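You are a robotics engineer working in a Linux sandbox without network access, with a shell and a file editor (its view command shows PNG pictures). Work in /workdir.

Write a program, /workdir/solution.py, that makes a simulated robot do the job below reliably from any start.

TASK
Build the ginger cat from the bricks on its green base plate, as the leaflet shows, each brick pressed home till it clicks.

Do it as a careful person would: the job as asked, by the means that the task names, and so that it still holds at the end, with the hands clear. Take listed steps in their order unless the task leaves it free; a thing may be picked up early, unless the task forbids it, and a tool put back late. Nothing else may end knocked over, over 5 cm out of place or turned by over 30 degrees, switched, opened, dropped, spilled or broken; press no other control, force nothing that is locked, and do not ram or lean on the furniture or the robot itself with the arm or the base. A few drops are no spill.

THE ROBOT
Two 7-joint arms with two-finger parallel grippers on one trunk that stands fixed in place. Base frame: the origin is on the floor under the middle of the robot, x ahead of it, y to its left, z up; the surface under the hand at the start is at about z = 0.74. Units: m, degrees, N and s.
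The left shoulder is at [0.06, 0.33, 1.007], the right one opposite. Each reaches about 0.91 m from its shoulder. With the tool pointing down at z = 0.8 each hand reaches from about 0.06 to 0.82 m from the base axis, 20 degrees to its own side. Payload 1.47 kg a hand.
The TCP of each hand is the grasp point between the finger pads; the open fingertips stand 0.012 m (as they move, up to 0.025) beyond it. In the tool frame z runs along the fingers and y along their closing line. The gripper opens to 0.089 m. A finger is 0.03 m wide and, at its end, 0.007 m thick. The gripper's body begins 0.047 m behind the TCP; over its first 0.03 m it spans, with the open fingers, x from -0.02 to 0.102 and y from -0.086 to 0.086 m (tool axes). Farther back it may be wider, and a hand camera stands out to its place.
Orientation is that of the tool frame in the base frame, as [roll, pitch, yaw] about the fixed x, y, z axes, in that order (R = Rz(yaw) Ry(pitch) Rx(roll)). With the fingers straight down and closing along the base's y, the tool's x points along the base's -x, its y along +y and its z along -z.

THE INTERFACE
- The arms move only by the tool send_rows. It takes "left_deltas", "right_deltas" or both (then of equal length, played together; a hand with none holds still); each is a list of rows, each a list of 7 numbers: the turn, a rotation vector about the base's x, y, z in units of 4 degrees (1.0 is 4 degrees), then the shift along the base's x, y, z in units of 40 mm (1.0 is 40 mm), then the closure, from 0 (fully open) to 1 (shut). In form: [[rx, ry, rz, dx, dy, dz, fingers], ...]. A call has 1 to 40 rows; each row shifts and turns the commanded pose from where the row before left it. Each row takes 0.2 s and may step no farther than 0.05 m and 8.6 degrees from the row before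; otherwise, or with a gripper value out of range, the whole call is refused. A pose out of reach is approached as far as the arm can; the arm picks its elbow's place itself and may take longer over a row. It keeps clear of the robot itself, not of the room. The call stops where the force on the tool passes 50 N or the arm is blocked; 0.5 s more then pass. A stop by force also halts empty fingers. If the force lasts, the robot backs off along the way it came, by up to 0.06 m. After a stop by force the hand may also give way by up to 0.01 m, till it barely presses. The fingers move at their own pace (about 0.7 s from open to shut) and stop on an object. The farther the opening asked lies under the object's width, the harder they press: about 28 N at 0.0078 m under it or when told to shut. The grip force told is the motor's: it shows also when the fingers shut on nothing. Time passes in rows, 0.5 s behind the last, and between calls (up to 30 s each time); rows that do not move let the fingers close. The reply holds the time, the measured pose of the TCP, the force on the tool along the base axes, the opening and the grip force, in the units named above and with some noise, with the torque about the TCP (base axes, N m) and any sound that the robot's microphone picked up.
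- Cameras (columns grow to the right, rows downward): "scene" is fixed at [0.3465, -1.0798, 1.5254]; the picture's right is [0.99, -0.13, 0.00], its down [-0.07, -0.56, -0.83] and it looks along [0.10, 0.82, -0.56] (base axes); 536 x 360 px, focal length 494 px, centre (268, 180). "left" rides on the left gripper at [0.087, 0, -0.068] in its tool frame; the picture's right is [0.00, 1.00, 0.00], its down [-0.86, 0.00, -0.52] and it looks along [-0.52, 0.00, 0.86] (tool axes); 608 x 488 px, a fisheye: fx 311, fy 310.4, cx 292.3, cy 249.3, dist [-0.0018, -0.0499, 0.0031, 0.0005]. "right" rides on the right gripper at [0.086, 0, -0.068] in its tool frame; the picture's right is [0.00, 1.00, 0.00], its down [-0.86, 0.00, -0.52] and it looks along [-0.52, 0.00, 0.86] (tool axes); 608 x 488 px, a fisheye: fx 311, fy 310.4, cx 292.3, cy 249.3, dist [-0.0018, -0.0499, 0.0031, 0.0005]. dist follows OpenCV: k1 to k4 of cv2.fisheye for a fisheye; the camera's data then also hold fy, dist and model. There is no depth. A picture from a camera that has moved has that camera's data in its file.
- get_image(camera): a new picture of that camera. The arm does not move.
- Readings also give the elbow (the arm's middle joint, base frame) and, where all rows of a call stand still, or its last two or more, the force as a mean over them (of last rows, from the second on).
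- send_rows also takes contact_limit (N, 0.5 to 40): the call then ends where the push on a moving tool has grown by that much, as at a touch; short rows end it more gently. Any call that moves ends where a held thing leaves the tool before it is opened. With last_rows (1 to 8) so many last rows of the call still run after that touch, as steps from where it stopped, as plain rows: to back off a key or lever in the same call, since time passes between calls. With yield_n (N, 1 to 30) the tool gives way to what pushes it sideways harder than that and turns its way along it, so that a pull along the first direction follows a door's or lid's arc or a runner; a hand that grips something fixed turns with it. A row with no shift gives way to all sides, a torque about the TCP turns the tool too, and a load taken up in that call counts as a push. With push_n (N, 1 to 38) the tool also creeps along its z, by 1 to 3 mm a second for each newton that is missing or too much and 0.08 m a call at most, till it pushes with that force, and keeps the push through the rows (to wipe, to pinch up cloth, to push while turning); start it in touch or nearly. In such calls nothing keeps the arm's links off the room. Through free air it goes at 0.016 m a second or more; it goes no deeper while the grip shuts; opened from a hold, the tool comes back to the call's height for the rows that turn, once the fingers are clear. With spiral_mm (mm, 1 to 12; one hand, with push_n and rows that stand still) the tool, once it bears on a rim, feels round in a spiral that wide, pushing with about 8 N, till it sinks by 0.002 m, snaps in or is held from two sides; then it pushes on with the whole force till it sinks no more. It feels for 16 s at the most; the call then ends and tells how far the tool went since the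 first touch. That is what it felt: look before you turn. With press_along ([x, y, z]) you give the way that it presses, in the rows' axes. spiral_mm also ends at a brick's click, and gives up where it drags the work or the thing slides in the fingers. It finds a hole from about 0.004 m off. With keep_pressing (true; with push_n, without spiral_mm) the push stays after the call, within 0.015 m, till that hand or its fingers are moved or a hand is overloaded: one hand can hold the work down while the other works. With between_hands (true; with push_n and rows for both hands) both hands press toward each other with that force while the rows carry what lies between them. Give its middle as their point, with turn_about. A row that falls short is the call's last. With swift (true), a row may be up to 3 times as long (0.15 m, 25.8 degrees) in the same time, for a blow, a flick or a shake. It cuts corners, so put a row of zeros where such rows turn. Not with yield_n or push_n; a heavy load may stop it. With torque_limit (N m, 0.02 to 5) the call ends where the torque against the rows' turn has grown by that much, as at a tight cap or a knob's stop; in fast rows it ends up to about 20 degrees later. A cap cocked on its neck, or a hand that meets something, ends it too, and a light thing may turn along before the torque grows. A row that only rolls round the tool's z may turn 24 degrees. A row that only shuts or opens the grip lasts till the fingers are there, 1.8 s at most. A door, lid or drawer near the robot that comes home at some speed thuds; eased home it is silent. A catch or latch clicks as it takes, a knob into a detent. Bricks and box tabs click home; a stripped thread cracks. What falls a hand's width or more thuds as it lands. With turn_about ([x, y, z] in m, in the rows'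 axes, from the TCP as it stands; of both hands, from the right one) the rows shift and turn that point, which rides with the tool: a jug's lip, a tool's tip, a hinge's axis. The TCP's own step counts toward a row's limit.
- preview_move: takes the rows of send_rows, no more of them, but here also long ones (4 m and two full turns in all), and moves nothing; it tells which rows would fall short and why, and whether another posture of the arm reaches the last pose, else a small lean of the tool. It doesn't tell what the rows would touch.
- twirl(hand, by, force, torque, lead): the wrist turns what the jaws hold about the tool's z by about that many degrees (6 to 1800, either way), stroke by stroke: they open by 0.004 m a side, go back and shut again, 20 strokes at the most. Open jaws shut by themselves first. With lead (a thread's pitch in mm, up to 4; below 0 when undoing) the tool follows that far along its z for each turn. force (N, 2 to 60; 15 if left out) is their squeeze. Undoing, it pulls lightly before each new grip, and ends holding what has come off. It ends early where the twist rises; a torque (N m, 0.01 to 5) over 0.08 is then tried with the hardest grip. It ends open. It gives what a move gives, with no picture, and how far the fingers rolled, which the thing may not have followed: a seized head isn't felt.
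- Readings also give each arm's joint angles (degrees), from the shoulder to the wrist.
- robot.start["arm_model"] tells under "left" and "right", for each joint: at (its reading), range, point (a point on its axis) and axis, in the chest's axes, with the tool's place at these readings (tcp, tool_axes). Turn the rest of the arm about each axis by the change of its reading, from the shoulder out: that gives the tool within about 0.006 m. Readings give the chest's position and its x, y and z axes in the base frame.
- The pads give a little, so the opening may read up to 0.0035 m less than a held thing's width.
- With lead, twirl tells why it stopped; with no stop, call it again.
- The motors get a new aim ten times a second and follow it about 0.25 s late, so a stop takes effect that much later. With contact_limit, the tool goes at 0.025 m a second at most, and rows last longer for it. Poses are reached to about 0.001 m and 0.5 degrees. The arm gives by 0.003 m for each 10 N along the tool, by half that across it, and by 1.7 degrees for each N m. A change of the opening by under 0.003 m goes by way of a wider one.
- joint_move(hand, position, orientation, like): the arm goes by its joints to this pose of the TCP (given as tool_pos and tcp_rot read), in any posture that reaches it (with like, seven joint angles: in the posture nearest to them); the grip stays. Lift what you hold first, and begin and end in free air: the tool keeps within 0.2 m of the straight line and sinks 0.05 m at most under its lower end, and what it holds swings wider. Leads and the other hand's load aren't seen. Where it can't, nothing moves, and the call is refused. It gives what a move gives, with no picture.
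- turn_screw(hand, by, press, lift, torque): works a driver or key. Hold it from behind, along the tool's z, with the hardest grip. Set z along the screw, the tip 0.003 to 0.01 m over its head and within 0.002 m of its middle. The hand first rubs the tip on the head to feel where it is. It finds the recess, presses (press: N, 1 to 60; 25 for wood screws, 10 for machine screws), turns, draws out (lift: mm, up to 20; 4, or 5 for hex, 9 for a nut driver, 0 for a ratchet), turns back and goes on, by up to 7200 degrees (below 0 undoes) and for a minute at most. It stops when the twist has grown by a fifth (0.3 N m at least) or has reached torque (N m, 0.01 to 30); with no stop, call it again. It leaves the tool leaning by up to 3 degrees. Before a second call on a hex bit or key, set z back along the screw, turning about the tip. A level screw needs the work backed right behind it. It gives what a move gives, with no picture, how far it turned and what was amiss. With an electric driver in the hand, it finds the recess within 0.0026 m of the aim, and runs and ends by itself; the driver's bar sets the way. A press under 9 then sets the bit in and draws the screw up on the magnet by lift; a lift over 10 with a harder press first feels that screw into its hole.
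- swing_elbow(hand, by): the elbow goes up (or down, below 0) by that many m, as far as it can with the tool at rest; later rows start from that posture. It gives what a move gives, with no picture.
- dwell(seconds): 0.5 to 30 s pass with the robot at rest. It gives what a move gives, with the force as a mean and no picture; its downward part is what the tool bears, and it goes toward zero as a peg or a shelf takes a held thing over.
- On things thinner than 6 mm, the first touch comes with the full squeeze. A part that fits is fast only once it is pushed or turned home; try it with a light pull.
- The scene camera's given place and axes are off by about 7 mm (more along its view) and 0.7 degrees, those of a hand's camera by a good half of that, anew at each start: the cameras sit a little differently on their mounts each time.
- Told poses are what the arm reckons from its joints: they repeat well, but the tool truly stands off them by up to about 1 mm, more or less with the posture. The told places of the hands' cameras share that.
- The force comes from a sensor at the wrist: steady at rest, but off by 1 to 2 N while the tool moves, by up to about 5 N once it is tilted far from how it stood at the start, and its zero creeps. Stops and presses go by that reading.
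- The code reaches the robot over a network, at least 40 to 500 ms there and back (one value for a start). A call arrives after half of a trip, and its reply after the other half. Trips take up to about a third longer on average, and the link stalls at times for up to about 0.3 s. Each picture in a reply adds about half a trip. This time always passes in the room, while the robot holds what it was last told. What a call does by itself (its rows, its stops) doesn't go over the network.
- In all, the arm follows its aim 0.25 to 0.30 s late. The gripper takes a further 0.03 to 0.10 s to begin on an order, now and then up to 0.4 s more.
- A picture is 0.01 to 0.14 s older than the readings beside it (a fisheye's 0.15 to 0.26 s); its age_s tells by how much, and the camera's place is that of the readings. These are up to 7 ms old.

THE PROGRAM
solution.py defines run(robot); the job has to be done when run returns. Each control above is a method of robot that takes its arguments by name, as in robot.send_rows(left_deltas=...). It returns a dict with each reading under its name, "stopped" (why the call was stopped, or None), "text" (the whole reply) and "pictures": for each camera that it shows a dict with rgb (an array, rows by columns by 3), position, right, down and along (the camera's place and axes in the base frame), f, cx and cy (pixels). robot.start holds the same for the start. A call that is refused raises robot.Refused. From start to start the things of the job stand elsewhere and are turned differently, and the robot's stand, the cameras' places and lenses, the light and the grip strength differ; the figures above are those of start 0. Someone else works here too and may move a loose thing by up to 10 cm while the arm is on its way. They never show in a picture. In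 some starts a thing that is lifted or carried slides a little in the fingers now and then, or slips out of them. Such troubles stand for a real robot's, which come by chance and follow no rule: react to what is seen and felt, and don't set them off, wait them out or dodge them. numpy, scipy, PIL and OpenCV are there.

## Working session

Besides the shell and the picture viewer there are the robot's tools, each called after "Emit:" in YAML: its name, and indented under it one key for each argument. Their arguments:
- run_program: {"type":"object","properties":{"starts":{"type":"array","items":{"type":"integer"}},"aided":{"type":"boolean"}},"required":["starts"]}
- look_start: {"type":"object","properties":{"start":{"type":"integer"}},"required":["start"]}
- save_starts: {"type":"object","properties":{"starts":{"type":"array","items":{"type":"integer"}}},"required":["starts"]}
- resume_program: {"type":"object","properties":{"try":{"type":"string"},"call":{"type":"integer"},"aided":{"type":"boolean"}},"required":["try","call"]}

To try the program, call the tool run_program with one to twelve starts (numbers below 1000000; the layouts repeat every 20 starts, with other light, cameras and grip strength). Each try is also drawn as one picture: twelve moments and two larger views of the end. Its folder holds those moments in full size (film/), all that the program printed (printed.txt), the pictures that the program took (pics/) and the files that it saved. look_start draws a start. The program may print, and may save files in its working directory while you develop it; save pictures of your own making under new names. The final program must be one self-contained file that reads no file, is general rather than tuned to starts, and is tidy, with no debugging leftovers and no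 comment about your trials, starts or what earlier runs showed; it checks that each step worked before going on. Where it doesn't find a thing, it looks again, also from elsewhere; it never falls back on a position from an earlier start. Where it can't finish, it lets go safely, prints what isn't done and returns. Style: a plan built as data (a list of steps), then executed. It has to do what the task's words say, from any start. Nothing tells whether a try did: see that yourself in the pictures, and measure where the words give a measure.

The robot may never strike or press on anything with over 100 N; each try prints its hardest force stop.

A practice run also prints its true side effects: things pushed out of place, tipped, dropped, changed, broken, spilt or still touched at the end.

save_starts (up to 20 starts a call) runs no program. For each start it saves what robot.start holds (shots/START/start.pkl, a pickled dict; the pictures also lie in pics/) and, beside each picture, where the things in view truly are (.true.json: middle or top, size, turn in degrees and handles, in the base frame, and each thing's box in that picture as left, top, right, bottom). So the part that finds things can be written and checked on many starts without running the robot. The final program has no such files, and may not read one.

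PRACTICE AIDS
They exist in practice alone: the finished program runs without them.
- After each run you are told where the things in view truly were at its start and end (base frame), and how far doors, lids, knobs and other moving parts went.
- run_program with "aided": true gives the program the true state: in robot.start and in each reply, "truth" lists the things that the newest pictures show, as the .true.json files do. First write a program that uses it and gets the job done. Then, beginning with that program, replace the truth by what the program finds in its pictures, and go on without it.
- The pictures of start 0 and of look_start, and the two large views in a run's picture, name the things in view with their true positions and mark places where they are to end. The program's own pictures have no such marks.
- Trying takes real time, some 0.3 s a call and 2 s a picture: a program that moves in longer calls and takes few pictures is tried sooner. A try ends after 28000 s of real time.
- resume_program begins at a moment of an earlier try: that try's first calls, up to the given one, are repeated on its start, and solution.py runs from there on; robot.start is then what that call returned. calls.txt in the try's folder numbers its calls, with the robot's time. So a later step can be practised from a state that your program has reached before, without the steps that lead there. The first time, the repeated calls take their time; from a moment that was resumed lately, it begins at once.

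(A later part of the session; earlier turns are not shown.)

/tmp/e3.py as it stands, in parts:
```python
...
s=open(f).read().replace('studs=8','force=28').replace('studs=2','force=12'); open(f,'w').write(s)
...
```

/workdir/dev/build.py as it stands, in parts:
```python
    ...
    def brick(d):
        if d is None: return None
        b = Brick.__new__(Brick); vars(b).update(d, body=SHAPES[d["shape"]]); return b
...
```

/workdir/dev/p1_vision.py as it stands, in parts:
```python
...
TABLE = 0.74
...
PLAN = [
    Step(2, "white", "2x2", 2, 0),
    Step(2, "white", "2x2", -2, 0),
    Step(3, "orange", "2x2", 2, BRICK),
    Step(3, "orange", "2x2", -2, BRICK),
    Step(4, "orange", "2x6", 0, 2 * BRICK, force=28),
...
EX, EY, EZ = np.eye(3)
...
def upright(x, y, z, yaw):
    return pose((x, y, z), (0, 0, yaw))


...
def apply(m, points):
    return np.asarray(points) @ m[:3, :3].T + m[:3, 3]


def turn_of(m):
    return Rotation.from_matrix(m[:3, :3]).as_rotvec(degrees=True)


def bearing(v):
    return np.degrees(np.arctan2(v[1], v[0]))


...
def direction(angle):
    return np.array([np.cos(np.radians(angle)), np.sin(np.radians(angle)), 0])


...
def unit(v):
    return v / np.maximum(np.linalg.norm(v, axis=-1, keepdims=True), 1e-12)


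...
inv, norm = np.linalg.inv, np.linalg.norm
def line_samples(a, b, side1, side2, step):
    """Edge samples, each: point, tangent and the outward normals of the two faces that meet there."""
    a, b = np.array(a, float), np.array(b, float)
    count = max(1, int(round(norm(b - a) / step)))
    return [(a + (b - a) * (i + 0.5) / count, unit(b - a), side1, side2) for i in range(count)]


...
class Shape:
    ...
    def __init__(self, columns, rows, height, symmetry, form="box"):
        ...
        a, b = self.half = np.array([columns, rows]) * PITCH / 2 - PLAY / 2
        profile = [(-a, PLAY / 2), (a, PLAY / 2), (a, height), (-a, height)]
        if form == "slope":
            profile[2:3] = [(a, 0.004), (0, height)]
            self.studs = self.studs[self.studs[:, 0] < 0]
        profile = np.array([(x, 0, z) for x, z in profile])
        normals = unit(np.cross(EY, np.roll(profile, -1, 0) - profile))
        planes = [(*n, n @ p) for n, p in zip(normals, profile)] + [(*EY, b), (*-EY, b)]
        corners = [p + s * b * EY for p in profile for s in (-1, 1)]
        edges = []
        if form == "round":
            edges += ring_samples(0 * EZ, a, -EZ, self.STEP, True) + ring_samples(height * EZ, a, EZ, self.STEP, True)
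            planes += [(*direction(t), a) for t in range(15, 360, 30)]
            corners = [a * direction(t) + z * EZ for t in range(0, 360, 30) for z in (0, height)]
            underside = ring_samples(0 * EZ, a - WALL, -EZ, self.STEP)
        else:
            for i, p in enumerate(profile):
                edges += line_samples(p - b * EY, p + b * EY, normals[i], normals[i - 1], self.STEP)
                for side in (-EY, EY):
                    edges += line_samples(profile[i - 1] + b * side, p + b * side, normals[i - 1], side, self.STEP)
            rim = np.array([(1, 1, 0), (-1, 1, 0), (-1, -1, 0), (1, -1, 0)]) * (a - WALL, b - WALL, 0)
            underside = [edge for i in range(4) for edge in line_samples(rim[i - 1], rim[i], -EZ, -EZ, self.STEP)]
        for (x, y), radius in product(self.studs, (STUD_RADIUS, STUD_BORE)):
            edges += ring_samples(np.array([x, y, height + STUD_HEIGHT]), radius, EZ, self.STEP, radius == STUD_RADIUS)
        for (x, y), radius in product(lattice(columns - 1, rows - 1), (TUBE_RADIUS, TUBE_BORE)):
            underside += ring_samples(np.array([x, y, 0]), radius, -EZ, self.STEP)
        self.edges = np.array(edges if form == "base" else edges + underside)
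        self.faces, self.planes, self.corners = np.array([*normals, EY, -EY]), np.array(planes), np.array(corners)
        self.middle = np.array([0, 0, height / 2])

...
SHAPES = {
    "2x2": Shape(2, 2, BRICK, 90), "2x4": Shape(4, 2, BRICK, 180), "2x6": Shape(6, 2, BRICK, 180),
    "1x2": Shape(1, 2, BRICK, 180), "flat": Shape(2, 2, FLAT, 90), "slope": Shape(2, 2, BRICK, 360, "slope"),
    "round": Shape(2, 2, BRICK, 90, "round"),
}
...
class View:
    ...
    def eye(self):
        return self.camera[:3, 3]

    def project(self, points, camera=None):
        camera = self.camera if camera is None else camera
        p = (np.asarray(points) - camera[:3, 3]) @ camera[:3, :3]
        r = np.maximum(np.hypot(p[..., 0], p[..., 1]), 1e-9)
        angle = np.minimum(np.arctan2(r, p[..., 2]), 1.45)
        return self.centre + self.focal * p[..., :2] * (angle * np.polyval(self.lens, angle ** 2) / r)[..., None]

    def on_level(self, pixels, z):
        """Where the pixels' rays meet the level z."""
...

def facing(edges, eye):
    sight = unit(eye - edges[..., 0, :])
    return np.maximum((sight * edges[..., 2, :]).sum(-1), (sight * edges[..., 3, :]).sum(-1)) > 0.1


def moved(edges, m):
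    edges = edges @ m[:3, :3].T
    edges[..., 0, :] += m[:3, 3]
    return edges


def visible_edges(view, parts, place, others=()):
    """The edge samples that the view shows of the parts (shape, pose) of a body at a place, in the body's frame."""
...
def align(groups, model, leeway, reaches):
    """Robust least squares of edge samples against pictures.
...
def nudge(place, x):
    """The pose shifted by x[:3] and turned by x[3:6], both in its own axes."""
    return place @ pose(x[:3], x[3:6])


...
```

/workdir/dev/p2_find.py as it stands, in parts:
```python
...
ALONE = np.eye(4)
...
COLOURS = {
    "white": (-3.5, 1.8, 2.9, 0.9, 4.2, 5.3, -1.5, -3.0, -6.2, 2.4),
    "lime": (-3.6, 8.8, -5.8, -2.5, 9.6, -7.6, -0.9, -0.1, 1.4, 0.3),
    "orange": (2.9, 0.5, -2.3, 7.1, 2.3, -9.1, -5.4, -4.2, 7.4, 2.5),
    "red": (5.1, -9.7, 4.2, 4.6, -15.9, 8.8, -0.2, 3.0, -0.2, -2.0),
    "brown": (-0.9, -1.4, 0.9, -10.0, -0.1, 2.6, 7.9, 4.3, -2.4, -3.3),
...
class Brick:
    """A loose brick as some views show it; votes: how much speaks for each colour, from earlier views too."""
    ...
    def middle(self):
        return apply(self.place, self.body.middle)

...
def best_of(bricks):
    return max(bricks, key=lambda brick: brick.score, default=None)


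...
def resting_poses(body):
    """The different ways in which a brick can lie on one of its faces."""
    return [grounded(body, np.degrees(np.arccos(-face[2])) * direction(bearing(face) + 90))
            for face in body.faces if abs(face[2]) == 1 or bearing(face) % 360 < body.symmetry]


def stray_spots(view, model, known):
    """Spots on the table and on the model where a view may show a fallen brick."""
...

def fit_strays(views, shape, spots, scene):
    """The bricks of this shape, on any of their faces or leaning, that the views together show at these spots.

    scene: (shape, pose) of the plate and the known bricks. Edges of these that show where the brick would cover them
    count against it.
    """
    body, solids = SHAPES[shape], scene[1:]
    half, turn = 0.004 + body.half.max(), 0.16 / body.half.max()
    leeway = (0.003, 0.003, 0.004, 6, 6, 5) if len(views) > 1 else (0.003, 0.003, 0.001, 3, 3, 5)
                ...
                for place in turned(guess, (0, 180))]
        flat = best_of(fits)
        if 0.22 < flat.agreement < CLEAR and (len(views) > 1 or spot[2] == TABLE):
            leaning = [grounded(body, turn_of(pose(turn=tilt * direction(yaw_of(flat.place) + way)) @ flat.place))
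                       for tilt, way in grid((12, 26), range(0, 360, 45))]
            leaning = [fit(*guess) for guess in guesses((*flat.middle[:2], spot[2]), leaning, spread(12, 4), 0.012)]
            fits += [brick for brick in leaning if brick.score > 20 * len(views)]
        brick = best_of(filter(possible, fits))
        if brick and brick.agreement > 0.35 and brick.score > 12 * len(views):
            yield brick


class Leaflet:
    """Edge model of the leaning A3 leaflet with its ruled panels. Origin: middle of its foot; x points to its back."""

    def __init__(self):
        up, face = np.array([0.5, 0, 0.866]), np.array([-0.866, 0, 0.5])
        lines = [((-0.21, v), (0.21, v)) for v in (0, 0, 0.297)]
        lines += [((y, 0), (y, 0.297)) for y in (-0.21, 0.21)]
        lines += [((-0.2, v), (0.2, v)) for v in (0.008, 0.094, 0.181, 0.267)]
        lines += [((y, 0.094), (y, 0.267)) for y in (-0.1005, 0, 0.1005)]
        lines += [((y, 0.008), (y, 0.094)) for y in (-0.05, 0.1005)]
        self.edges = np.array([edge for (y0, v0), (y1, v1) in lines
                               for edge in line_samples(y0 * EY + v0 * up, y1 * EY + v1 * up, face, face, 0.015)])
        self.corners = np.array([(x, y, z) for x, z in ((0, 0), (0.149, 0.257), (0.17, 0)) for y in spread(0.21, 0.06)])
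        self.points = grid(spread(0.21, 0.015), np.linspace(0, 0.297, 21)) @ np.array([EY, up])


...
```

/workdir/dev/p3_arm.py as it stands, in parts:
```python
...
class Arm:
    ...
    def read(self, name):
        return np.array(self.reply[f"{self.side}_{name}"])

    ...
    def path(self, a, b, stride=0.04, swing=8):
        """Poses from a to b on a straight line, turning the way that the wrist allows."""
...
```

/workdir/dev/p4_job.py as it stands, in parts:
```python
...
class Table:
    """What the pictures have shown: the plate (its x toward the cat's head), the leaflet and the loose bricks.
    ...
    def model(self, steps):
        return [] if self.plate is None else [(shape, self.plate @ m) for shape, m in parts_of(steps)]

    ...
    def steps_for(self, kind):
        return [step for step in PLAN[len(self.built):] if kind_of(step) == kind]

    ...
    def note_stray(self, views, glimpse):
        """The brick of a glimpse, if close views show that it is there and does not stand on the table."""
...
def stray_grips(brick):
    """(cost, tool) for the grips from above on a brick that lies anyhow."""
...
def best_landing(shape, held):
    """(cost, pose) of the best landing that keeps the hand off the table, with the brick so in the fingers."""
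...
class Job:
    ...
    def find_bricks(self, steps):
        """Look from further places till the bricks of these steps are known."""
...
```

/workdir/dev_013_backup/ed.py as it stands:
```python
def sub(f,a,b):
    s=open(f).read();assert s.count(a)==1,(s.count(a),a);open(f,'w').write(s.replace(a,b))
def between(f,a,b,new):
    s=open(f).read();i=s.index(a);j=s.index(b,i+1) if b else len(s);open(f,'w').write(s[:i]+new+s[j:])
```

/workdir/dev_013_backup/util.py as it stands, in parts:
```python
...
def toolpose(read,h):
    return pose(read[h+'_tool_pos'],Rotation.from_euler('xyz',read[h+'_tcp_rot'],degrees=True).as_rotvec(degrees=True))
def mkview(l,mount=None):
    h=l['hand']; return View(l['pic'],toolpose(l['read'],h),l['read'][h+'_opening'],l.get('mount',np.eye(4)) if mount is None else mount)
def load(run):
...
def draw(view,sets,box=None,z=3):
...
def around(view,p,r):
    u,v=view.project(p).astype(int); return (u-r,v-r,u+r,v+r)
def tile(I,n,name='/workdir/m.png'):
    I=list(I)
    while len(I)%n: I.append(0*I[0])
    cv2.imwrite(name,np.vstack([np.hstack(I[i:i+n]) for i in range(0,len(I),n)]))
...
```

View /workdir/m.png

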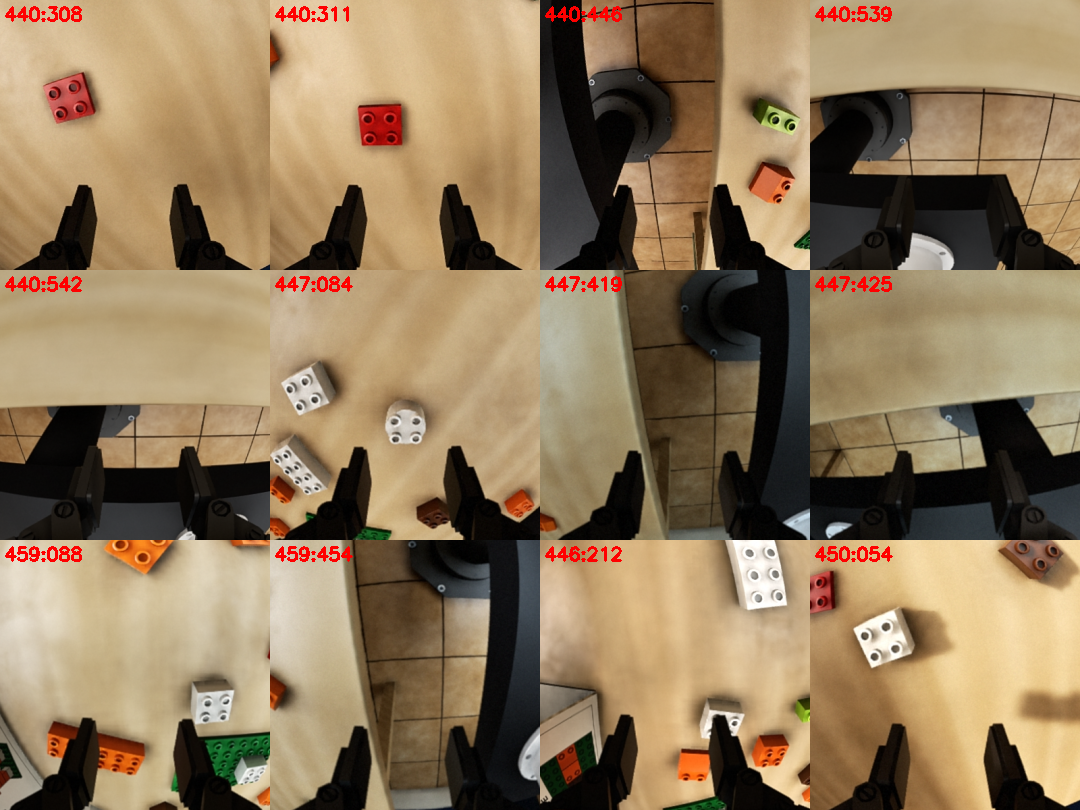

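```bash
cd /workdir; ls shots/0 shots/0/pics; python - <<'E'
import json
t=json.load(open('/workdir/shots/0/pics/000_scene.true.json')) if __import__('os').path.exists('/workdir/shots/0/pics/000_scene.true.json') else None
print(str(t)[:500])
E
cat > dev/ghosts.py <<'E'
import sys,json,glob
exec(open('/workdir/dev/util.py').read())
out=[]
for d in sorted(glob.glob('/workdir/runs/022_*')+glob.glob('/workdir/runs/016_*'))[int(sys.argv[1])::2]:
    run=d.split('/')[-1]; s=int(run.split('start')[1]); L=load(run)
    mounts={l['hand']:l['mount'] for l in L}
    last=[l for l in L if l['bricks']][0]
    T=Table(); T.plate,T.leaflet=last['plate'],last['leaflet']
    picks=[toolpose(l['read'],l['hand'])[:2,3] for l in L if l['shape'] and toolpose(l['read'],l['hand'])[2,3]<.778]
    for i,l in enumerate(L):
        tool=toolpose(l['read'],l['hand'])
        if abs(tool[2,3]-.94)<.004 and not l['shape'] and l['built']==0:
            for b in find_bricks(mkview(l,mounts[l['hand']]),T.model([])+T.backdrop):
                real=min(norm(b.middle[:2]-p) for p in picks)<.025
                out.append((s,i,real,b.kind,b.middle[:2].round(3).tolist(),round(b.agreement,2),round(b.studs,2),round(b.score),b.sure,round(b.distance,2)))
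pickle.dump(out,open(f'/tmp/ghost{sys.argv[1]}.pkl','wb'))
E
export OMP_NUM_THREADS=1; (timeout 560 python dev/ghosts.py 0 & timeout 560 python dev/ghosts.py 1; wait); ls /tmp/ghost*
```

```text
shots/0:
pics
start.pkl

shots/0/pics:
000_left.json
000_left.png
000_left.true.json
000_right.json
000_right.png
000_right.true.json
000_scene.json
000_scene.png
000_scene.true.json
{'time_s': 0.0, 'things': [{'name': 'green base plate', 'centre': [0.507, 0.084, 0.745], 'size': [0.128, 0.096, 0.011], 'yaw': -26.0, 'tilt': 0, 'foot_top_z': [0.74, 0.751], 'box': [247, 164, 300, 192]}, {'name': 'white two-by-two brick', 'centre': [0.682, -0.082, 0.752], 'size': [0.032, 0.032, 0.023], 'yaw': 154.0, 'tilt': 0, 'foot_top_z': [0.74, 0.763], 'box': [342, 199, 357, 214]}, {'name': 'white two-by-two brick', 'centre': [0.482, -0.03, 0.752], 'size': [0.032, 0.032, 0.023], 'yaw': -72.0,
/tmp/ghost0.pkl
/tmp/ghost1.pkl
```

```bash
cd /workdir; python - <<'E'
import pickle,numpy as np
O=pickle.load(open('/tmp/ghost0.pkl','rb'))+pickle.load(open('/tmp/ghost1.pkl','rb'))
O=[o for o in O if o[0] not in (104,322)]
R=[o for o in O if o[2]]; G=[o for o in O if not o[2]]
print(len(R),len(G))
print('real agreement pct',np.percentile([o[5] for o in R],[1,5,10,25,50]))
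print('real studs pct',np.percentile([o[6] for o in R],[1,5,10,25,50]))
print('real score pct',np.percentile([o[7] for o in R],[1,5,10,25,50]))
for g in sorted(G,key=lambda g:-g[5])[:45]: print(g)
E
```

```text
1020 29
real agreement pct [0.34 0.4  0.43 0.48 0.52]
real studs pct [0.16 0.2  0.25 0.32 0.38]
real score pct [14.  22.  26.9 34.  43. ]
(110, 0, np.False_, ('orange', 'slope'), [0.532, 0.16], 0.6, 0.49, 46, True, np.float64(0.27))
(321, 0, np.False_, ('orange', '2x2'), [0.435, 0.149], 0.6, 0.54, 46, True, np.float64(0.26))
(107, 2, np.False_, ('orange', '2x2'), [0.354, -0.278], 0.59, 0.46, 55, True, np.float64(0.29))
(110, 4, np.False_, ('orange', 'slope'), [0.532, 0.163], 0.59, 0.47, 45, True, np.float64(0.28))
(321, 4, np.False_, ('orange', '2x2'), [0.434, 0.151], 0.58, 0.56, 60, True, np.float64(0.26))
(328, 4, np.False_, ('brown', '2x2'), [0.463, 0.047], 0.57, 0.45, 42, True, np.float64(0.26))
(107, 1, np.False_, ('orange', '2x2'), [0.354, -0.278], 0.54, 0.39, 51, True, np.float64(0.34))
(321, 3, np.False_, ('orange', '2x2'), [0.434, 0.151], 0.54, 0.38, 51, True, np.float64(0.36))
(335, 5, np.False_, ('red', 'flat'), [0.353, 0.281], 0.53, 0.38, 42, True, np.float64(0.29))
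(323, 0, np.False_, ('white', '2x2'), [0.548, -0.049], 0.49, 0.37, 44, True, np.float64(0.32))
(328, 0, np.False_, ('brown', '2x2'), [0.464, 0.047], 0.48, 0.38, 41, True, np.float64(0.27))
(323, 1, np.False_, ('white', '2x2'), [0.548, -0.049], 0.48, 0.41, 42, True, np.float64(0.27))
(118, 4, np.False_, ('orange', '2x6'), [0.657, 0.332], 0.47, 0.2, 47, True, np.float64(0.41))
(328, 3, np.False_, ('brown', '2x2'), [0.464, 0.047], 0.47, 0.38, 40, True, np.float64(0.3))
(323, 3, np.False_, ('white', '2x2'), [0.549, -0.049], 0.47, 0.41, 40, True, np.float64(0.28))
(118, 5, np.False_, ('orange', '2x6'), [0.657, 0.333], 0.46, 0.35, 75, True, np.float64(0.32))
(335, 4, np.False_, ('red', 'flat'), [0.354, 0.281], 0.42, 0.18, 27, True, np.float64(0.36))
(110, 0, np.False_, ('orange', '2x2'), [0.711, 0.163], 0.39, 0.35, 17, True, np.float64(0.36))
(114, 14, np.False_, ('lime', '1x2'), [0.213, -0.467], 0.33, 0.18, 8, True, np.float64(0.35))
(118, 2, np.False_, ('lime', '1x2'), [0.756, -0.362], 0.33, 0.22, 9, True, np.float64(0.4))
(115, 23, np.False_, ('lime', '1x2'), [0.221, -0.658], 0.33, 0.16, 9, True, np.float64(0.4))
(325, 1, np.False_, ('orange', 'slope'), [0.242, -0.104], 0.33, 0.22, 9, True, np.float64(0.34))
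(333, 18, np.False_, ('lime', '1x2'), [0.108, -0.479], 0.32, 0.25, 7, True, np.float64(0.43))
(107, 1, np.False_, ('lime', '1x2'), [0.246, -0.103], 0.31, 0.2, 6, True, np.float64(0.35))
(115, 24, np.False_, ('lime', '1x2'), [0.22, -0.442], 0.31, 0.23, 7, True, np.float64(0.42))
(119, 16, np.False_, ('white', '2x4'), [0.23, -0.447], 0.31, 0.17, 16, True, np.float64(0.43))
(107, 5, np.False_, ('lime', '1x2'), [0.253, 0.237], 0.3, 0.19, 6, True, np.float64(0.35))
(110, 2, np.False_, ('orange', 'slope'), [0.784, -0.279], 0.3, 0.3, 6, True, np.float64(0.41))
(119, 15, np.False_, ('orange', 'slope'), [0.23, -0.621], 0.3, 0.17, 8, True, np.float64(0.37))
```

```bash
cd /workdir; cat dev/drop2.py; cat dev/t28.py; for s in 10 12 14 6; do echo "--- $s"; grep -E "DROP|drop|MISHAP|RESULT|truth" runs/026_start$s/trace.txt | grep -v "from the map" | cut -c1-170 | tail -7; done
```

```text
class Late(BaseException): pass
_look = Arm.look
def _l(self):
    if time.time() - T0 > 2900 or (T1 and time.time() - T1[0] > 1000): raise Late()
    return _look(self)
Arm.look = _l
T1 = []
def _build(self):
    self.survey()
    table = self.table
    rng = np.random.default_rng(int(table.plate[0, 3] * 1e5))
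    k = [4, 6, 8, 10, 11, 12][rng.integers(6)]
    try:
      for step in PLAN[:k]:
        for _ in range(5):
            try:
                trace("==", name_of(step)); self.recover()
                if step.height == 2 * BRICK: self.make_room()
                self.add(step); break
            except Mishap as m: pass
      for n in range(7):
        brick = max((b for b in table.bricks if b.shape != "flat" and table.steps_for(b.kind)), key=lambda b: rng.random())
        try:
            trace("==", "drop", brick.shape, "x"); T1.clear()
            step = table.steps_for(brick.kind)[0]
            at = rng.uniform(-.085, .085), rng.uniform(-.07, .07)
            spot = apply(table.plate, (*at, 0))[:2]
            way = self.choose([w for w in self.ways(brick, step._replace(beside=False), table.built) if w.goal is None and norm(spot - w.arm.shoulder[:2]) < .69])
            self.pick(way); arm = way.arm
            tool = arm.drawn_in(hand_pose((*spot, table.top + 0.044), bearing(spot - arm.shoulder[:2]) + arm.sign * rng.uniform(60, 280)))
            self.travel(arm, tool)
            arm.brick = None; arm.grip(0.5); arm.send([], 0, 3); arm.closure = AJAR
            arm.aim = arm.tool
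            table.astray = step; table.clues.append(tool[:3, 3])
        except (Mishap, self.robot.Refused) as m:
            print(m); at = (9, 9)
        c0 = NCALL[0]; T1[:] = [time.time()]
        for attempt in range(4):
            try:
                trace("==", "recover", brick.shape, "x"); self.recover(); break
            except Mishap as m: print("  ", m); trace("MISHAP", m)
            except Hopeless as m: print("  ", m); break
        print(c0, brick.kind, np.round(at, 3), "LOST" if table.astray else "ok", NCALL[0] - c0, self.ears.home)
        if table.astray or time.time() - T0 > 2400: break
    except Late: print("LATE", NCALL[0])
    self.make_way(None)
Job.build = _build
Job.finish = lambda self: None
from util import *
import util
for run,singles,trio,k in eval(sys.argv[1]):
    L=load(run); l=L[singles[0]]; S=[mkview(L[j]) for j in singles]; V=[mkview(L[j]) for j in trio]; del L
    T=Table(); T.plate,T.leaflet,T.built=l['plate'],l['leaflet'],PLAN[:l['built']]
    for kk,p in l['bricks']:
        b=Brick(V[:1],kk[1],p); b.votes={c:10*(c==kk[0]) for c in COLOURS}; T.bricks.append(b)
    T.astray=T.steps_for(k)[0]; A=[]
    d=lambda g: g and (g.shape,g.middle,round(np.degrees(np.arccos(np.clip(g.place[2, 2], -1, 1)))),round(g.agreement,2),round(g.score))
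    for v in S:
        t=time.time(); G=T.glimpses(v); A+=G; print(run,[d(g) for g in G],'%.0fs'%(time.time()-t))
    t=time.time(); r=T.note_stray(V,best_of(A)); print('  ->',d(r),'%.0fs'%(time.time()-t))
    if r:
        ob=T.obstacles(T.built); W=[(c+best_landing(r.shape,inv(tool)@r.place)[0],clearance(tool,ob),tool[:3,2]) for c,tool in stray_grips(r)]
        print('   grips',len(W),sorted((w for w in W if w[1]>.003),key=lambda w:w[0])[:1])
--- 10
200/43 == drop slope x
--- 12
381/78 == drop 2x2 x
459/92 == drop 1x2 x
500/102 == drop round x
598/136 MISHAP the right arm fell short
--- 14
156/33 == drop 2x6 x
205/43 == drop slope x
250/53 == drop 1x2 x
275/59 MISHAP no hand can get at the brick
283/63 MISHAP no hand can get at the brick
291/67 MISHAP no hand can get at the brick
299/71 MISHAP no hand can get at the brick
--- 6
423/83 == drop slope x
454/89 MISHAP the fingers did not close on the fallen brick
472/93 MISHAP the fingers did not close on the fallen brick
490/97 MISHAP the fingers did not close on the fallen brick
```

```bash
cd /workdir/dev; OMP_NUM_THREADS=1 python - <<'E'
from util import *
I=[]
for run,idx in (('026_start10',(46,47,48)),('026_start12',(105,106,107)),('026_start14',(57,58,59)),('026_start6',(87,88,89))):
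    L=load(run)
    for j in idx:
        im=cv2.resize(L[j]['pic']['rgb'][0:440,72:512,::-1].copy(),(380,380),interpolation=cv2.INTER_AREA)
        cv2.putText(im,f'{run[9:]}:{j}',(4,20),0,.6,(0,0,255),2); I.append(im)
    del L
tile(I,3)
E
```

```text
(no output)
```

View /workdir/m.png

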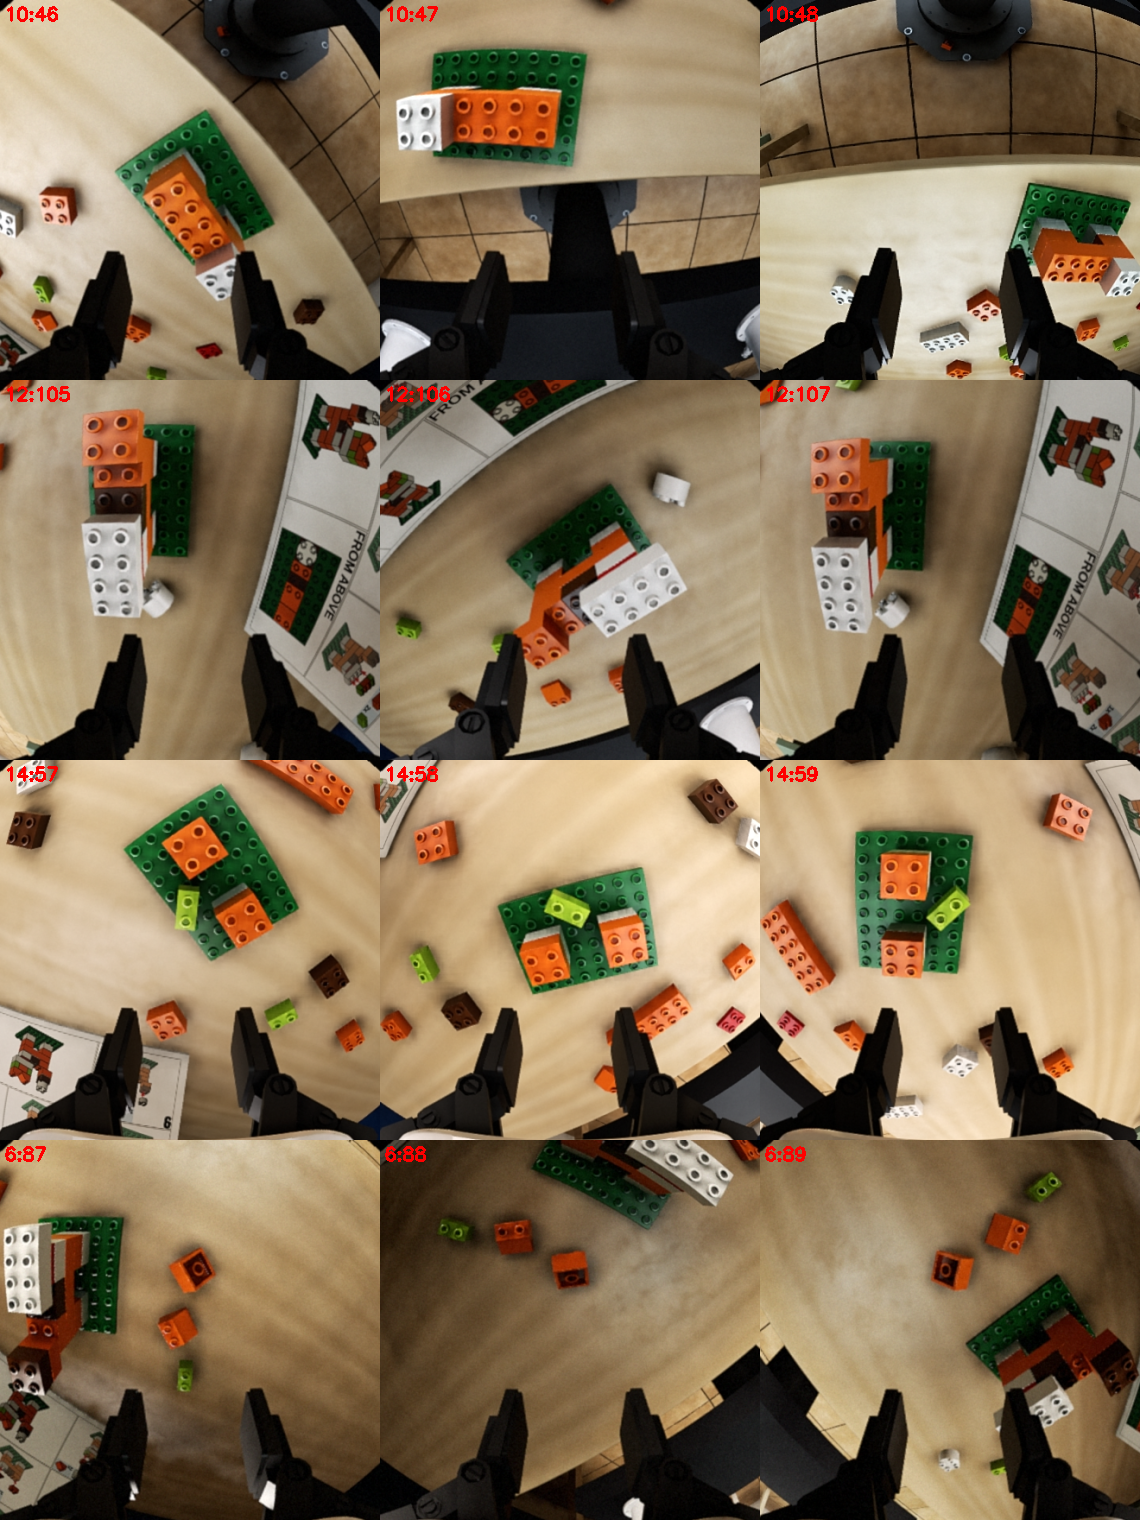

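```bash
cd /workdir; awk -F/ '$1>=440 && $1<=492' runs/026_start6/trace.txt | grep -v -E "plate|gap|elbow|->" | cut -c1-200; cd dev; OMP_NUM_THREADS=1 python - <<'E'
from util import *
for run,j,name in (('026_start6',89,'slope'),('026_start6',93,'slope'),('026_start6',97,'slope'),('026_start12',106,'round'),('026_start14',59,'one-by')):
    L=load(run)
    for t in L[j]['truth']:
        if name in t['name']: print(run,j,{k:v for k,v in t.items() if k!='box'})
E
```

```text
440/86 strays 1 (([0.528 0.126 0.748] 140 0.593 61) ([0.281 0.180 0.751] 138 0.391 24)) of 13
446/89 strays 3 ([0.528 0.126 0.748] 141 0.65 199)
446/89 dropped from the map (orange slope) [0.529 0.125 0.750] ()
447/89 way 20.9 left (orange slope) [0.528 0.126 0.748] twist 238 None lean [-0.00 -25.28]
452/89 gripped stray 0 0.0316 tool z [0.22 -0.68 -0.70] landing 16.1
454/89 MISHAP the fingers did not close on the fallen brick
454/89 == recover slope x
458/90 strays 1 (([0.536 0.118 0.747] 137 0.661 70) ([0.298 0.301 0.757] 108 0.388 24)) of 13
464/93 strays 3 ([0.535 0.118 0.748] 142 0.643 195)
464/93 dropped from the map (orange slope) [0.536 0.117 0.750] ()
465/93 way 21.3 left (orange slope) [0.535 0.118 0.748] twist 241 None lean [0.00 -11.93]
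470/93 gripped stray 0.0032 0.0316 tool z [0.34 -0.55 -0.77] landing 17.6
472/93 MISHAP the fingers did not close on the fallen brick
472/93 == recover slope x
473/93 unwind left [15.00 -37.00 -33.00 139.00 -20.00 74.00 -97.00]
476/94 strays 1 (([0.538 0.118 0.748] 141 0.679 73)) of 13
482/97 strays 3 ([0.538 0.118 0.749] 139 0.649 191)
483/97 unwind left [8.00 -35.00 -27.00 139.00 -16.00 73.00 -101.00]
485/97 way 21.2 right (orange slope) [0.538 0.118 0.749] twist 172 None lean [-0.00 -0.69]
488/97 gripped stray 0 0.0316 tool z [0.60 -0.26 -0.76] landing 18.3
490/97 MISHAP the fingers did not close on the fallen brick
490/97 == recover slope x
026_start14 59 {'name': 'light green one-by-two brick', 'centre': [0.645, 0.235, 0.752], 'size': [0.032, 0.016, 0.023], 'yaw': -31.0, 'tilt': 0, 'foot_top_z': [0.74, 0.763]}
026_start14 59 {'name': 'light green one-by-two brick', 'centre': [0.581, 0.092, 0.762], 'size': [0.032, 0.016, 0.023], 'yaw': -160.0, 'tilt': 0, 'foot_top_z': [0.751, 0.774]}
```

```bash
cd /workdir/dev; cat > t29.py <<'E'
from util import *
def stray(run,single,trio,k,at):
    L=load(run); l=L[single]; V=[mkview(L[j]) for j in trio]; del L
    T=Table(); T.plate,T.leaflet,T.built=l['plate'],l['leaflet'],PLAN[:l['built']]
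    for kk,p in l['bricks']:
        b=Brick(V[:1],kk[1],p); b.votes={c:10*(c==kk[0]) for c in COLOURS}; T.bricks.append(b)
    T.astray=T.steps_for(k)[0]
    return T,T.note_stray(V,Brick(V[:1],k[1],upright(*at,TABLE,0)))
if __name__=='__main__':
    T,r=stray('026_start6',86,(87,88,89),('orange','slope'),(.528,.126))
    W=[(c,best_landing(r.shape,inv(tool)@r.place),tool) for c,tool in stray_grips(r)]
    seen={}
    for c,(lc,lying),tool in W:
        pitch=round(np.degrees(np.arccos(-tool[2,2]))); a=200/(c-(pitch/40)**2)
        key=pitch,round(np.degrees(np.arccos(np.clip(lying[2,2],-1,1)))/20)
        e=(round(c+lc,1),pitch,round(a),round(lc,1),turn_of(lying).round(), round(apply(lying,r.body.edges[:,0])[:,2].min()*1000))
        if key not in seen or e[0]<seen[key][0]: seen[key]=e
    for e in sorted(seen.values(),key=lambda e:e[0]): print(e)
E
OMP_NUM_THREADS=1 python t29.py
```

```text
(np.float64(6.9), 25, 300, np.float64(5.8), array([ 0., 45.,  0.]), 0)
(np.float64(7.3), 25, 340, np.float64(6.3), array([ 0., 50.,  0.]), 1)
(np.float64(7.8), 60, 308, np.float64(4.9), array([ 0., 45.,  0.]), 0)
(np.float64(8.2), 60, 332, np.float64(5.4), array([ 0., 50.,  0.]), 0)
(np.float64(8.6), 45, 150, np.float64(6.0), array([ 0., 55.,  0.]), 0)
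(np.float64(20.0), 40, 310, np.float64(18.3), array([-110.,   -0.,   -0.]), 0)
(np.float64(20.3), 41, 103, np.float64(17.3), array([-100.,   -0.,   -0.]), 0)
(np.float64(20.8), 25, 332, np.float64(19.9), array([  -0., -125.,   -0.]), 0)
(np.float64(21.1), 46, 56, np.float64(16.2), array([-90.,   0.,   0.]), 0)
(np.float64(21.8), 41, 94, np.float64(18.7), array([-120.,   -0.,   -0.]), 0)
(np.float64(21.8), 46, 56, np.float64(16.9), array([-100.,   -0.,   -0.]), 0)
(np.float64(22.1), 60, 275, np.float64(19.1), array([  -0., -125.,   -0.]), 1)
(np.float64(22.8), 46, 56, np.float64(17.9), array([-110.,   -0.,   -0.]), 1)
(np.float64(22.8), 25, 142, np.float64(21.0), array([  -0., -135.,   -0.]), 1)
(np.float64(22.8), 60, 324, np.float64(20.0), array([  -0., -135.,   -0.]), 1)
(np.float64(22.9), 45, 117, np.float64(20.0), array([  -0., -135.,   -0.]), 0)
(np.float64(23.1), 12, 381, np.float64(22.5), array([  0., 135.,   0.]), 0)
(np.float64(23.3), 0, 239, np.float64(22.5), array([  0., 135.,   0.]), 0)
```

```bash
cd /workdir/dev; cat ed.py; python - <<'E'
from ed import *
sub('p1_vision.py','''        corners = [p + s * b * EY for p in profile for s in (-1, 1)]
        edges = []
''','''        corners = [p + s * b * EY for p in profile for s in (-1, 1)]
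        faces, edges = [*normals, EY, -EY], []
''')
sub('p1_vision.py','''            planes += [(*direction(t), a) for t in range(15, 360, 30)]
''','''            planes += [(*direction(t), a) for t in range(15, 360, 30)]
            faces += [direction(t) for t in range(15, 90, 15)]
''')
sub('p1_vision.py','np.array([*normals, EY, -EY]), np.array(planes)','np.array(faces), np.array(planes)')
E
cat > t30.py <<'E'
from t29 import *
import util
util.VERB=0
L=load('026_start12'); l=L[105]; VV={j:mkview(L[j]) for j in range(103,118)}; del L
T=Table(); T.plate,T.leaflet,T.built=l['plate'],l['leaflet'],PLAN[:l['built']]
v=VV[106]; at=v.on_level([72+(672-380)*440/380,(488-380)*440/380],.756); print(at)
src=open('p2_find.py').read(); src=src[src.index('def fit_strays'):src.index('class Leaflet')].replace('brick.agreement > 0.35 and brick.score > 12 * len(views)','True'); exec(src)
I=[]
for js in ((105,),(106,),(107,),(105,106,107)):
    V=[VV[j] for j in js]; t=time.time()
    b=best_of(fit_strays(V,'round',[(*at[:2],TABLE)],T.model(T.built)))
    print(js,b.middle,round(np.degrees(np.arccos(b.place[2,2]))),round(b.agreement,2),round(b.score),round(time.time()-t),[np.round(s,3) for s in stray_spots(V[0],T.model(T.built),T.backdrop) if norm(s[:2]-at[:2])<.03])
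    for v in V: I.append(draw(v,[(visible_edges(v,[(b.body,ALONE)],b.place),b.place)],around(v,at,40),4))
tile(I,3)
E
OMP_NUM_THREADS=1 python t30.py
```

```text
def sub(f,a,b):
    s=open(f).read();assert s.count(a)==1,(s.count(a),a);open(f,'w').write(s.replace(a,b))
def between(f,a,b,new):
    s=open(f).read();i=s.index(a);j=s.index(b,i+1) if b else len(s);open(f,'w').write(s[:i]+new+s[j:])
[ 0.535 -0.344  0.756]
(105,) [ 0.543 -0.335  0.756] 85 0.29 5 2 [array([ 0.55 , -0.348,  0.74 ]), array([ 0.54 , -0.328,  0.74 ])]
(106,) [ 0.544 -0.337  0.756] 92 0.32 9 1 [array([ 0.552, -0.34 ,  0.74 ])]
(107,) [ 0.543 -0.335  0.756] 92 0.32 10 1 [array([ 0.534, -0.33 ,  0.74 ]), array([ 0.55 , -0.346,  0.74 ])]
(105, 106, 107) [ 0.545 -0.337  0.756] 91 0.28 11 10 [array([ 0.55 , -0.348,  0.74 ]), array([ 0.54 , -0.328,  0.74 ])]
```

View /workdir/m.png

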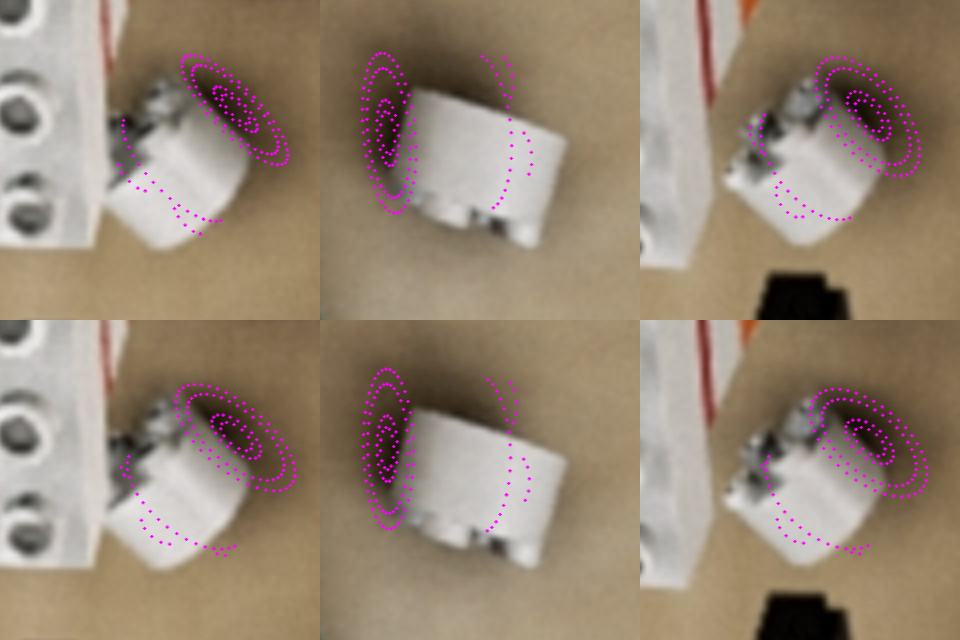

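```bash
cd /workdir/dev; python - <<'E'
from ed import *
sub('p1_vision.py','''            planes += [(*direction(t), a) for t in range(15, 360, 30)]
            faces += [direction(t) for t in range(15, 90, 15)]
            corners = [a * direction(t) + z * EZ for t in range(0, 360, 30) for z in (0, height)]
''','''            spokes = [direction(t) for t in range(0, 360, 15)]
            edges += [edge for s in spokes for edge in line_samples(a * s, a * s + height * EZ, s, 0 * s, self.STEP)]
            planes += [(*s, a) for s in spokes]
            faces = [EZ, -EZ, *spokes]
            corners = [a * s + z * EZ for s in spokes[::2] for z in (0, height)]
''')
between('p1_vision.py','def facing(','def moved(','''def facing(edges, eye):
    """Which edges border a face that looks at the eye. A line on a curved wall has no second face, and shows only as
    the wall's outline."""
    along, first, second = (edges[:, 1:] * unit(eye - edges[:, :1])).sum(2).T
    return (np.maximum(first, second) > 0.1) & (edges[:, 3].any(1) | (first < 0.36) & (abs(along) < 0.6))


''')
E
grep -n "facing(" p*.py; OMP_NUM_THREADS=1 python t30.py
```

```text
p1_vision.py:320:def facing(edges, eye):
p1_vision.py:337:    keep = facing(world, view.eye) & view.shows(world[:, 0])
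p2_find.py:24:        world = world[facing(world, view.eye)]
[ 0.535 -0.344  0.756]
(105,) [ 0.537 -0.342  0.756] 86 0.37 18 2 [array([ 0.55 , -0.348,  0.74 ]), array([ 0.54 , -0.328,  0.74 ])]
(106,) [ 0.545 -0.337  0.756] 92 0.31 9 1 [array([ 0.552, -0.34 ,  0.74 ])]
(107,) [ 0.543 -0.335  0.756] 92 0.33 12 1 [array([ 0.534, -0.33 ,  0.74 ]), array([ 0.55 , -0.346,  0.74 ])]
(105, 106, 107) [ 0.537 -0.342  0.755] 84 0.3 23 6 [array([ 0.55 , -0.348,  0.74 ]), array([ 0.54 , -0.328,  0.74 ])]
```

View /workdir/m.png

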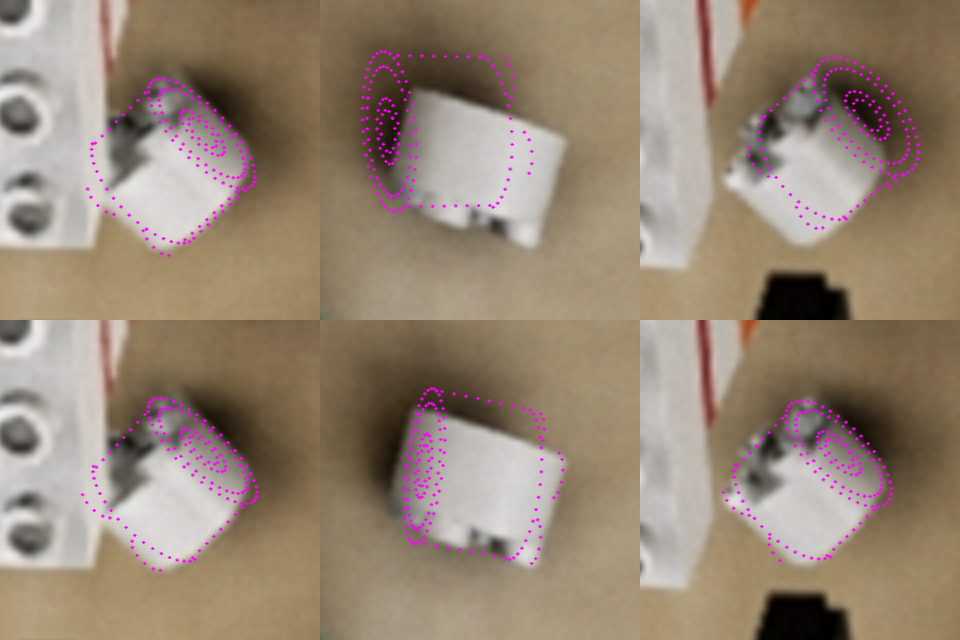

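```bash
cd /workdir/dev; cat > t31.py <<'E'
from t29 import *
L=load('026_start12'); l=L[105]; V=[mkview(L[j]) for j in (105,106,107)]; del L
body=SHAPES['round']; v=V[1]; c=np.array([.537,-.342,.756]); px=v.project(c); d=v.on_level(px+(-3,10),.756)-c
R=[]
for lying in resting_poses(body)[2:]:
    place=upright(*c[:2],TABLE,bearing(d)-bearing(lying[:3,2]))
    for reaches in ((6,4,3),(2,1.5)):
        groups=[(view,visible_edges(view,[(body,lying)],place)) for view in V]
        place=nudge(place,align(groups,lambda x:[(nudge(place,x),view.camera) for view in V],(0.003,0.003,0.004,6,6,5),reaches))
    b=Brick(V,'round',place@lying); R.append(b); print(b.middle,round(b.agreement,2),round(b.score),[(round(x.agreement,2),round(x.score)) for x in (Brick([v],'round',b.place) for v in V)])
b=best_of(R)
tile([draw(v,[(visible_edges(v,[(b.body,ALONE)],b.place),b.place)],around(v,c,36),5) for v in V],3)
E
OMP_NUM_THREADS=1 python t31.py
```

```text
[ 0.536 -0.344  0.756] 0.31 21 [(0.23, -2), (0.43, 13), (0.32, 10)]
[ 0.536 -0.344  0.756] 0.32 26 [(0.26, 2), (0.39, 11), (0.35, 13)]
[ 0.536 -0.344  0.756] 0.32 24 [(0.29, 5), (0.42, 13), (0.29, 6)]
[ 0.535 -0.344  0.756] 0.31 21 [(0.29, 5), (0.41, 12), (0.27, 3)]
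[ 0.535 -0.343  0.756] 0.3 17 [(0.27, 2), (0.43, 14), (0.26, 1)]
[ 0.535 -0.343  0.756] 0.29 16 [(0.26, 1), (0.43, 13), (0.26, 1)]
```

View /workdir/m.png

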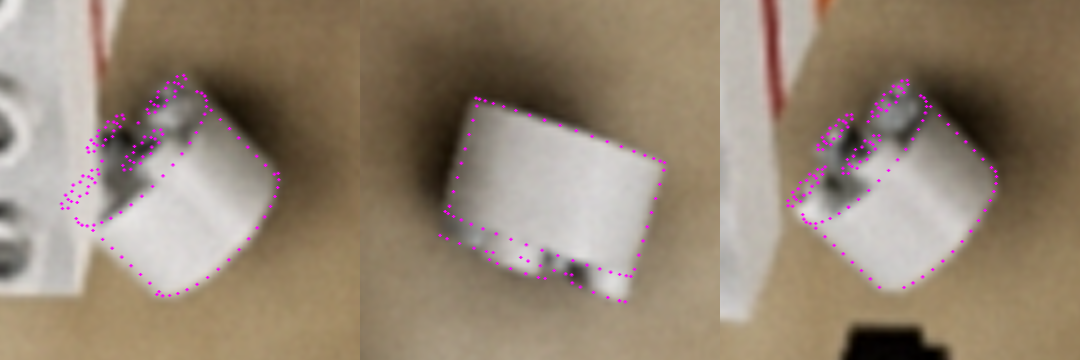

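```bash
cd /workdir/dev; python - <<'E'
from ed import *
between('p1_vision.py','def facing(','def moved(','''def facing(edges, eye):
    """Which edges border a face that looks at the eye. Those within a flat face need a steeper view; a line on a
    curved wall has no second face and shows only as the wall's outline."""
    along, first, second = (edges[:, 1:] * unit(eye - edges[:, :1])).sum(2).T
    outline = (first < 0.36) & (abs(along) < 0.6)
    return (np.maximum(first, second) > np.where(first == second, 0.4, 0.1)) & (edges[:, 3].any(1) | outline)


''')
E
OMP_NUM_THREADS=1 python t31.py; OMP_NUM_THREADS=1 python t30.py | cut -c1-70
```

```text
[ 0.536 -0.344  0.756] 0.35 29 [(0.3, 6), (0.4, 11), (0.36, 12)]
[ 0.536 -0.344  0.756] 0.36 31 [(0.32, 7), (0.38, 10), (0.38, 13)]
[ 0.535 -0.344  0.756] 0.38 36 [(0.36, 12), (0.42, 13), (0.37, 12)]
[ 0.535 -0.343  0.756] 0.37 33 [(0.33, 9), (0.44, 14), (0.34, 10)]
[ 0.535 -0.344  0.756] 0.34 27 [(0.31, 7), (0.39, 10), (0.34, 10)]
[ 0.535 -0.343  0.756] 0.35 31 [(0.33, 9), (0.43, 13), (0.33, 8)]
[ 0.535 -0.344  0.756]
(105,) [ 0.536 -0.342  0.756] 86 0.45 15 1 [array([ 0.55 , -0.348,  0.
(106,) [ 0.532 -0.341  0.756] 91 0.41 12 1 [array([ 0.552, -0.34 ,  0.
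(107,) [ 0.543 -0.335  0.756] 92 0.33 12 1 [array([ 0.534, -0.33 ,  0.
(105, 106, 107) [ 0.536 -0.344  0.756] 90 0.41 41 7 [array([ 0.55 , -0
```

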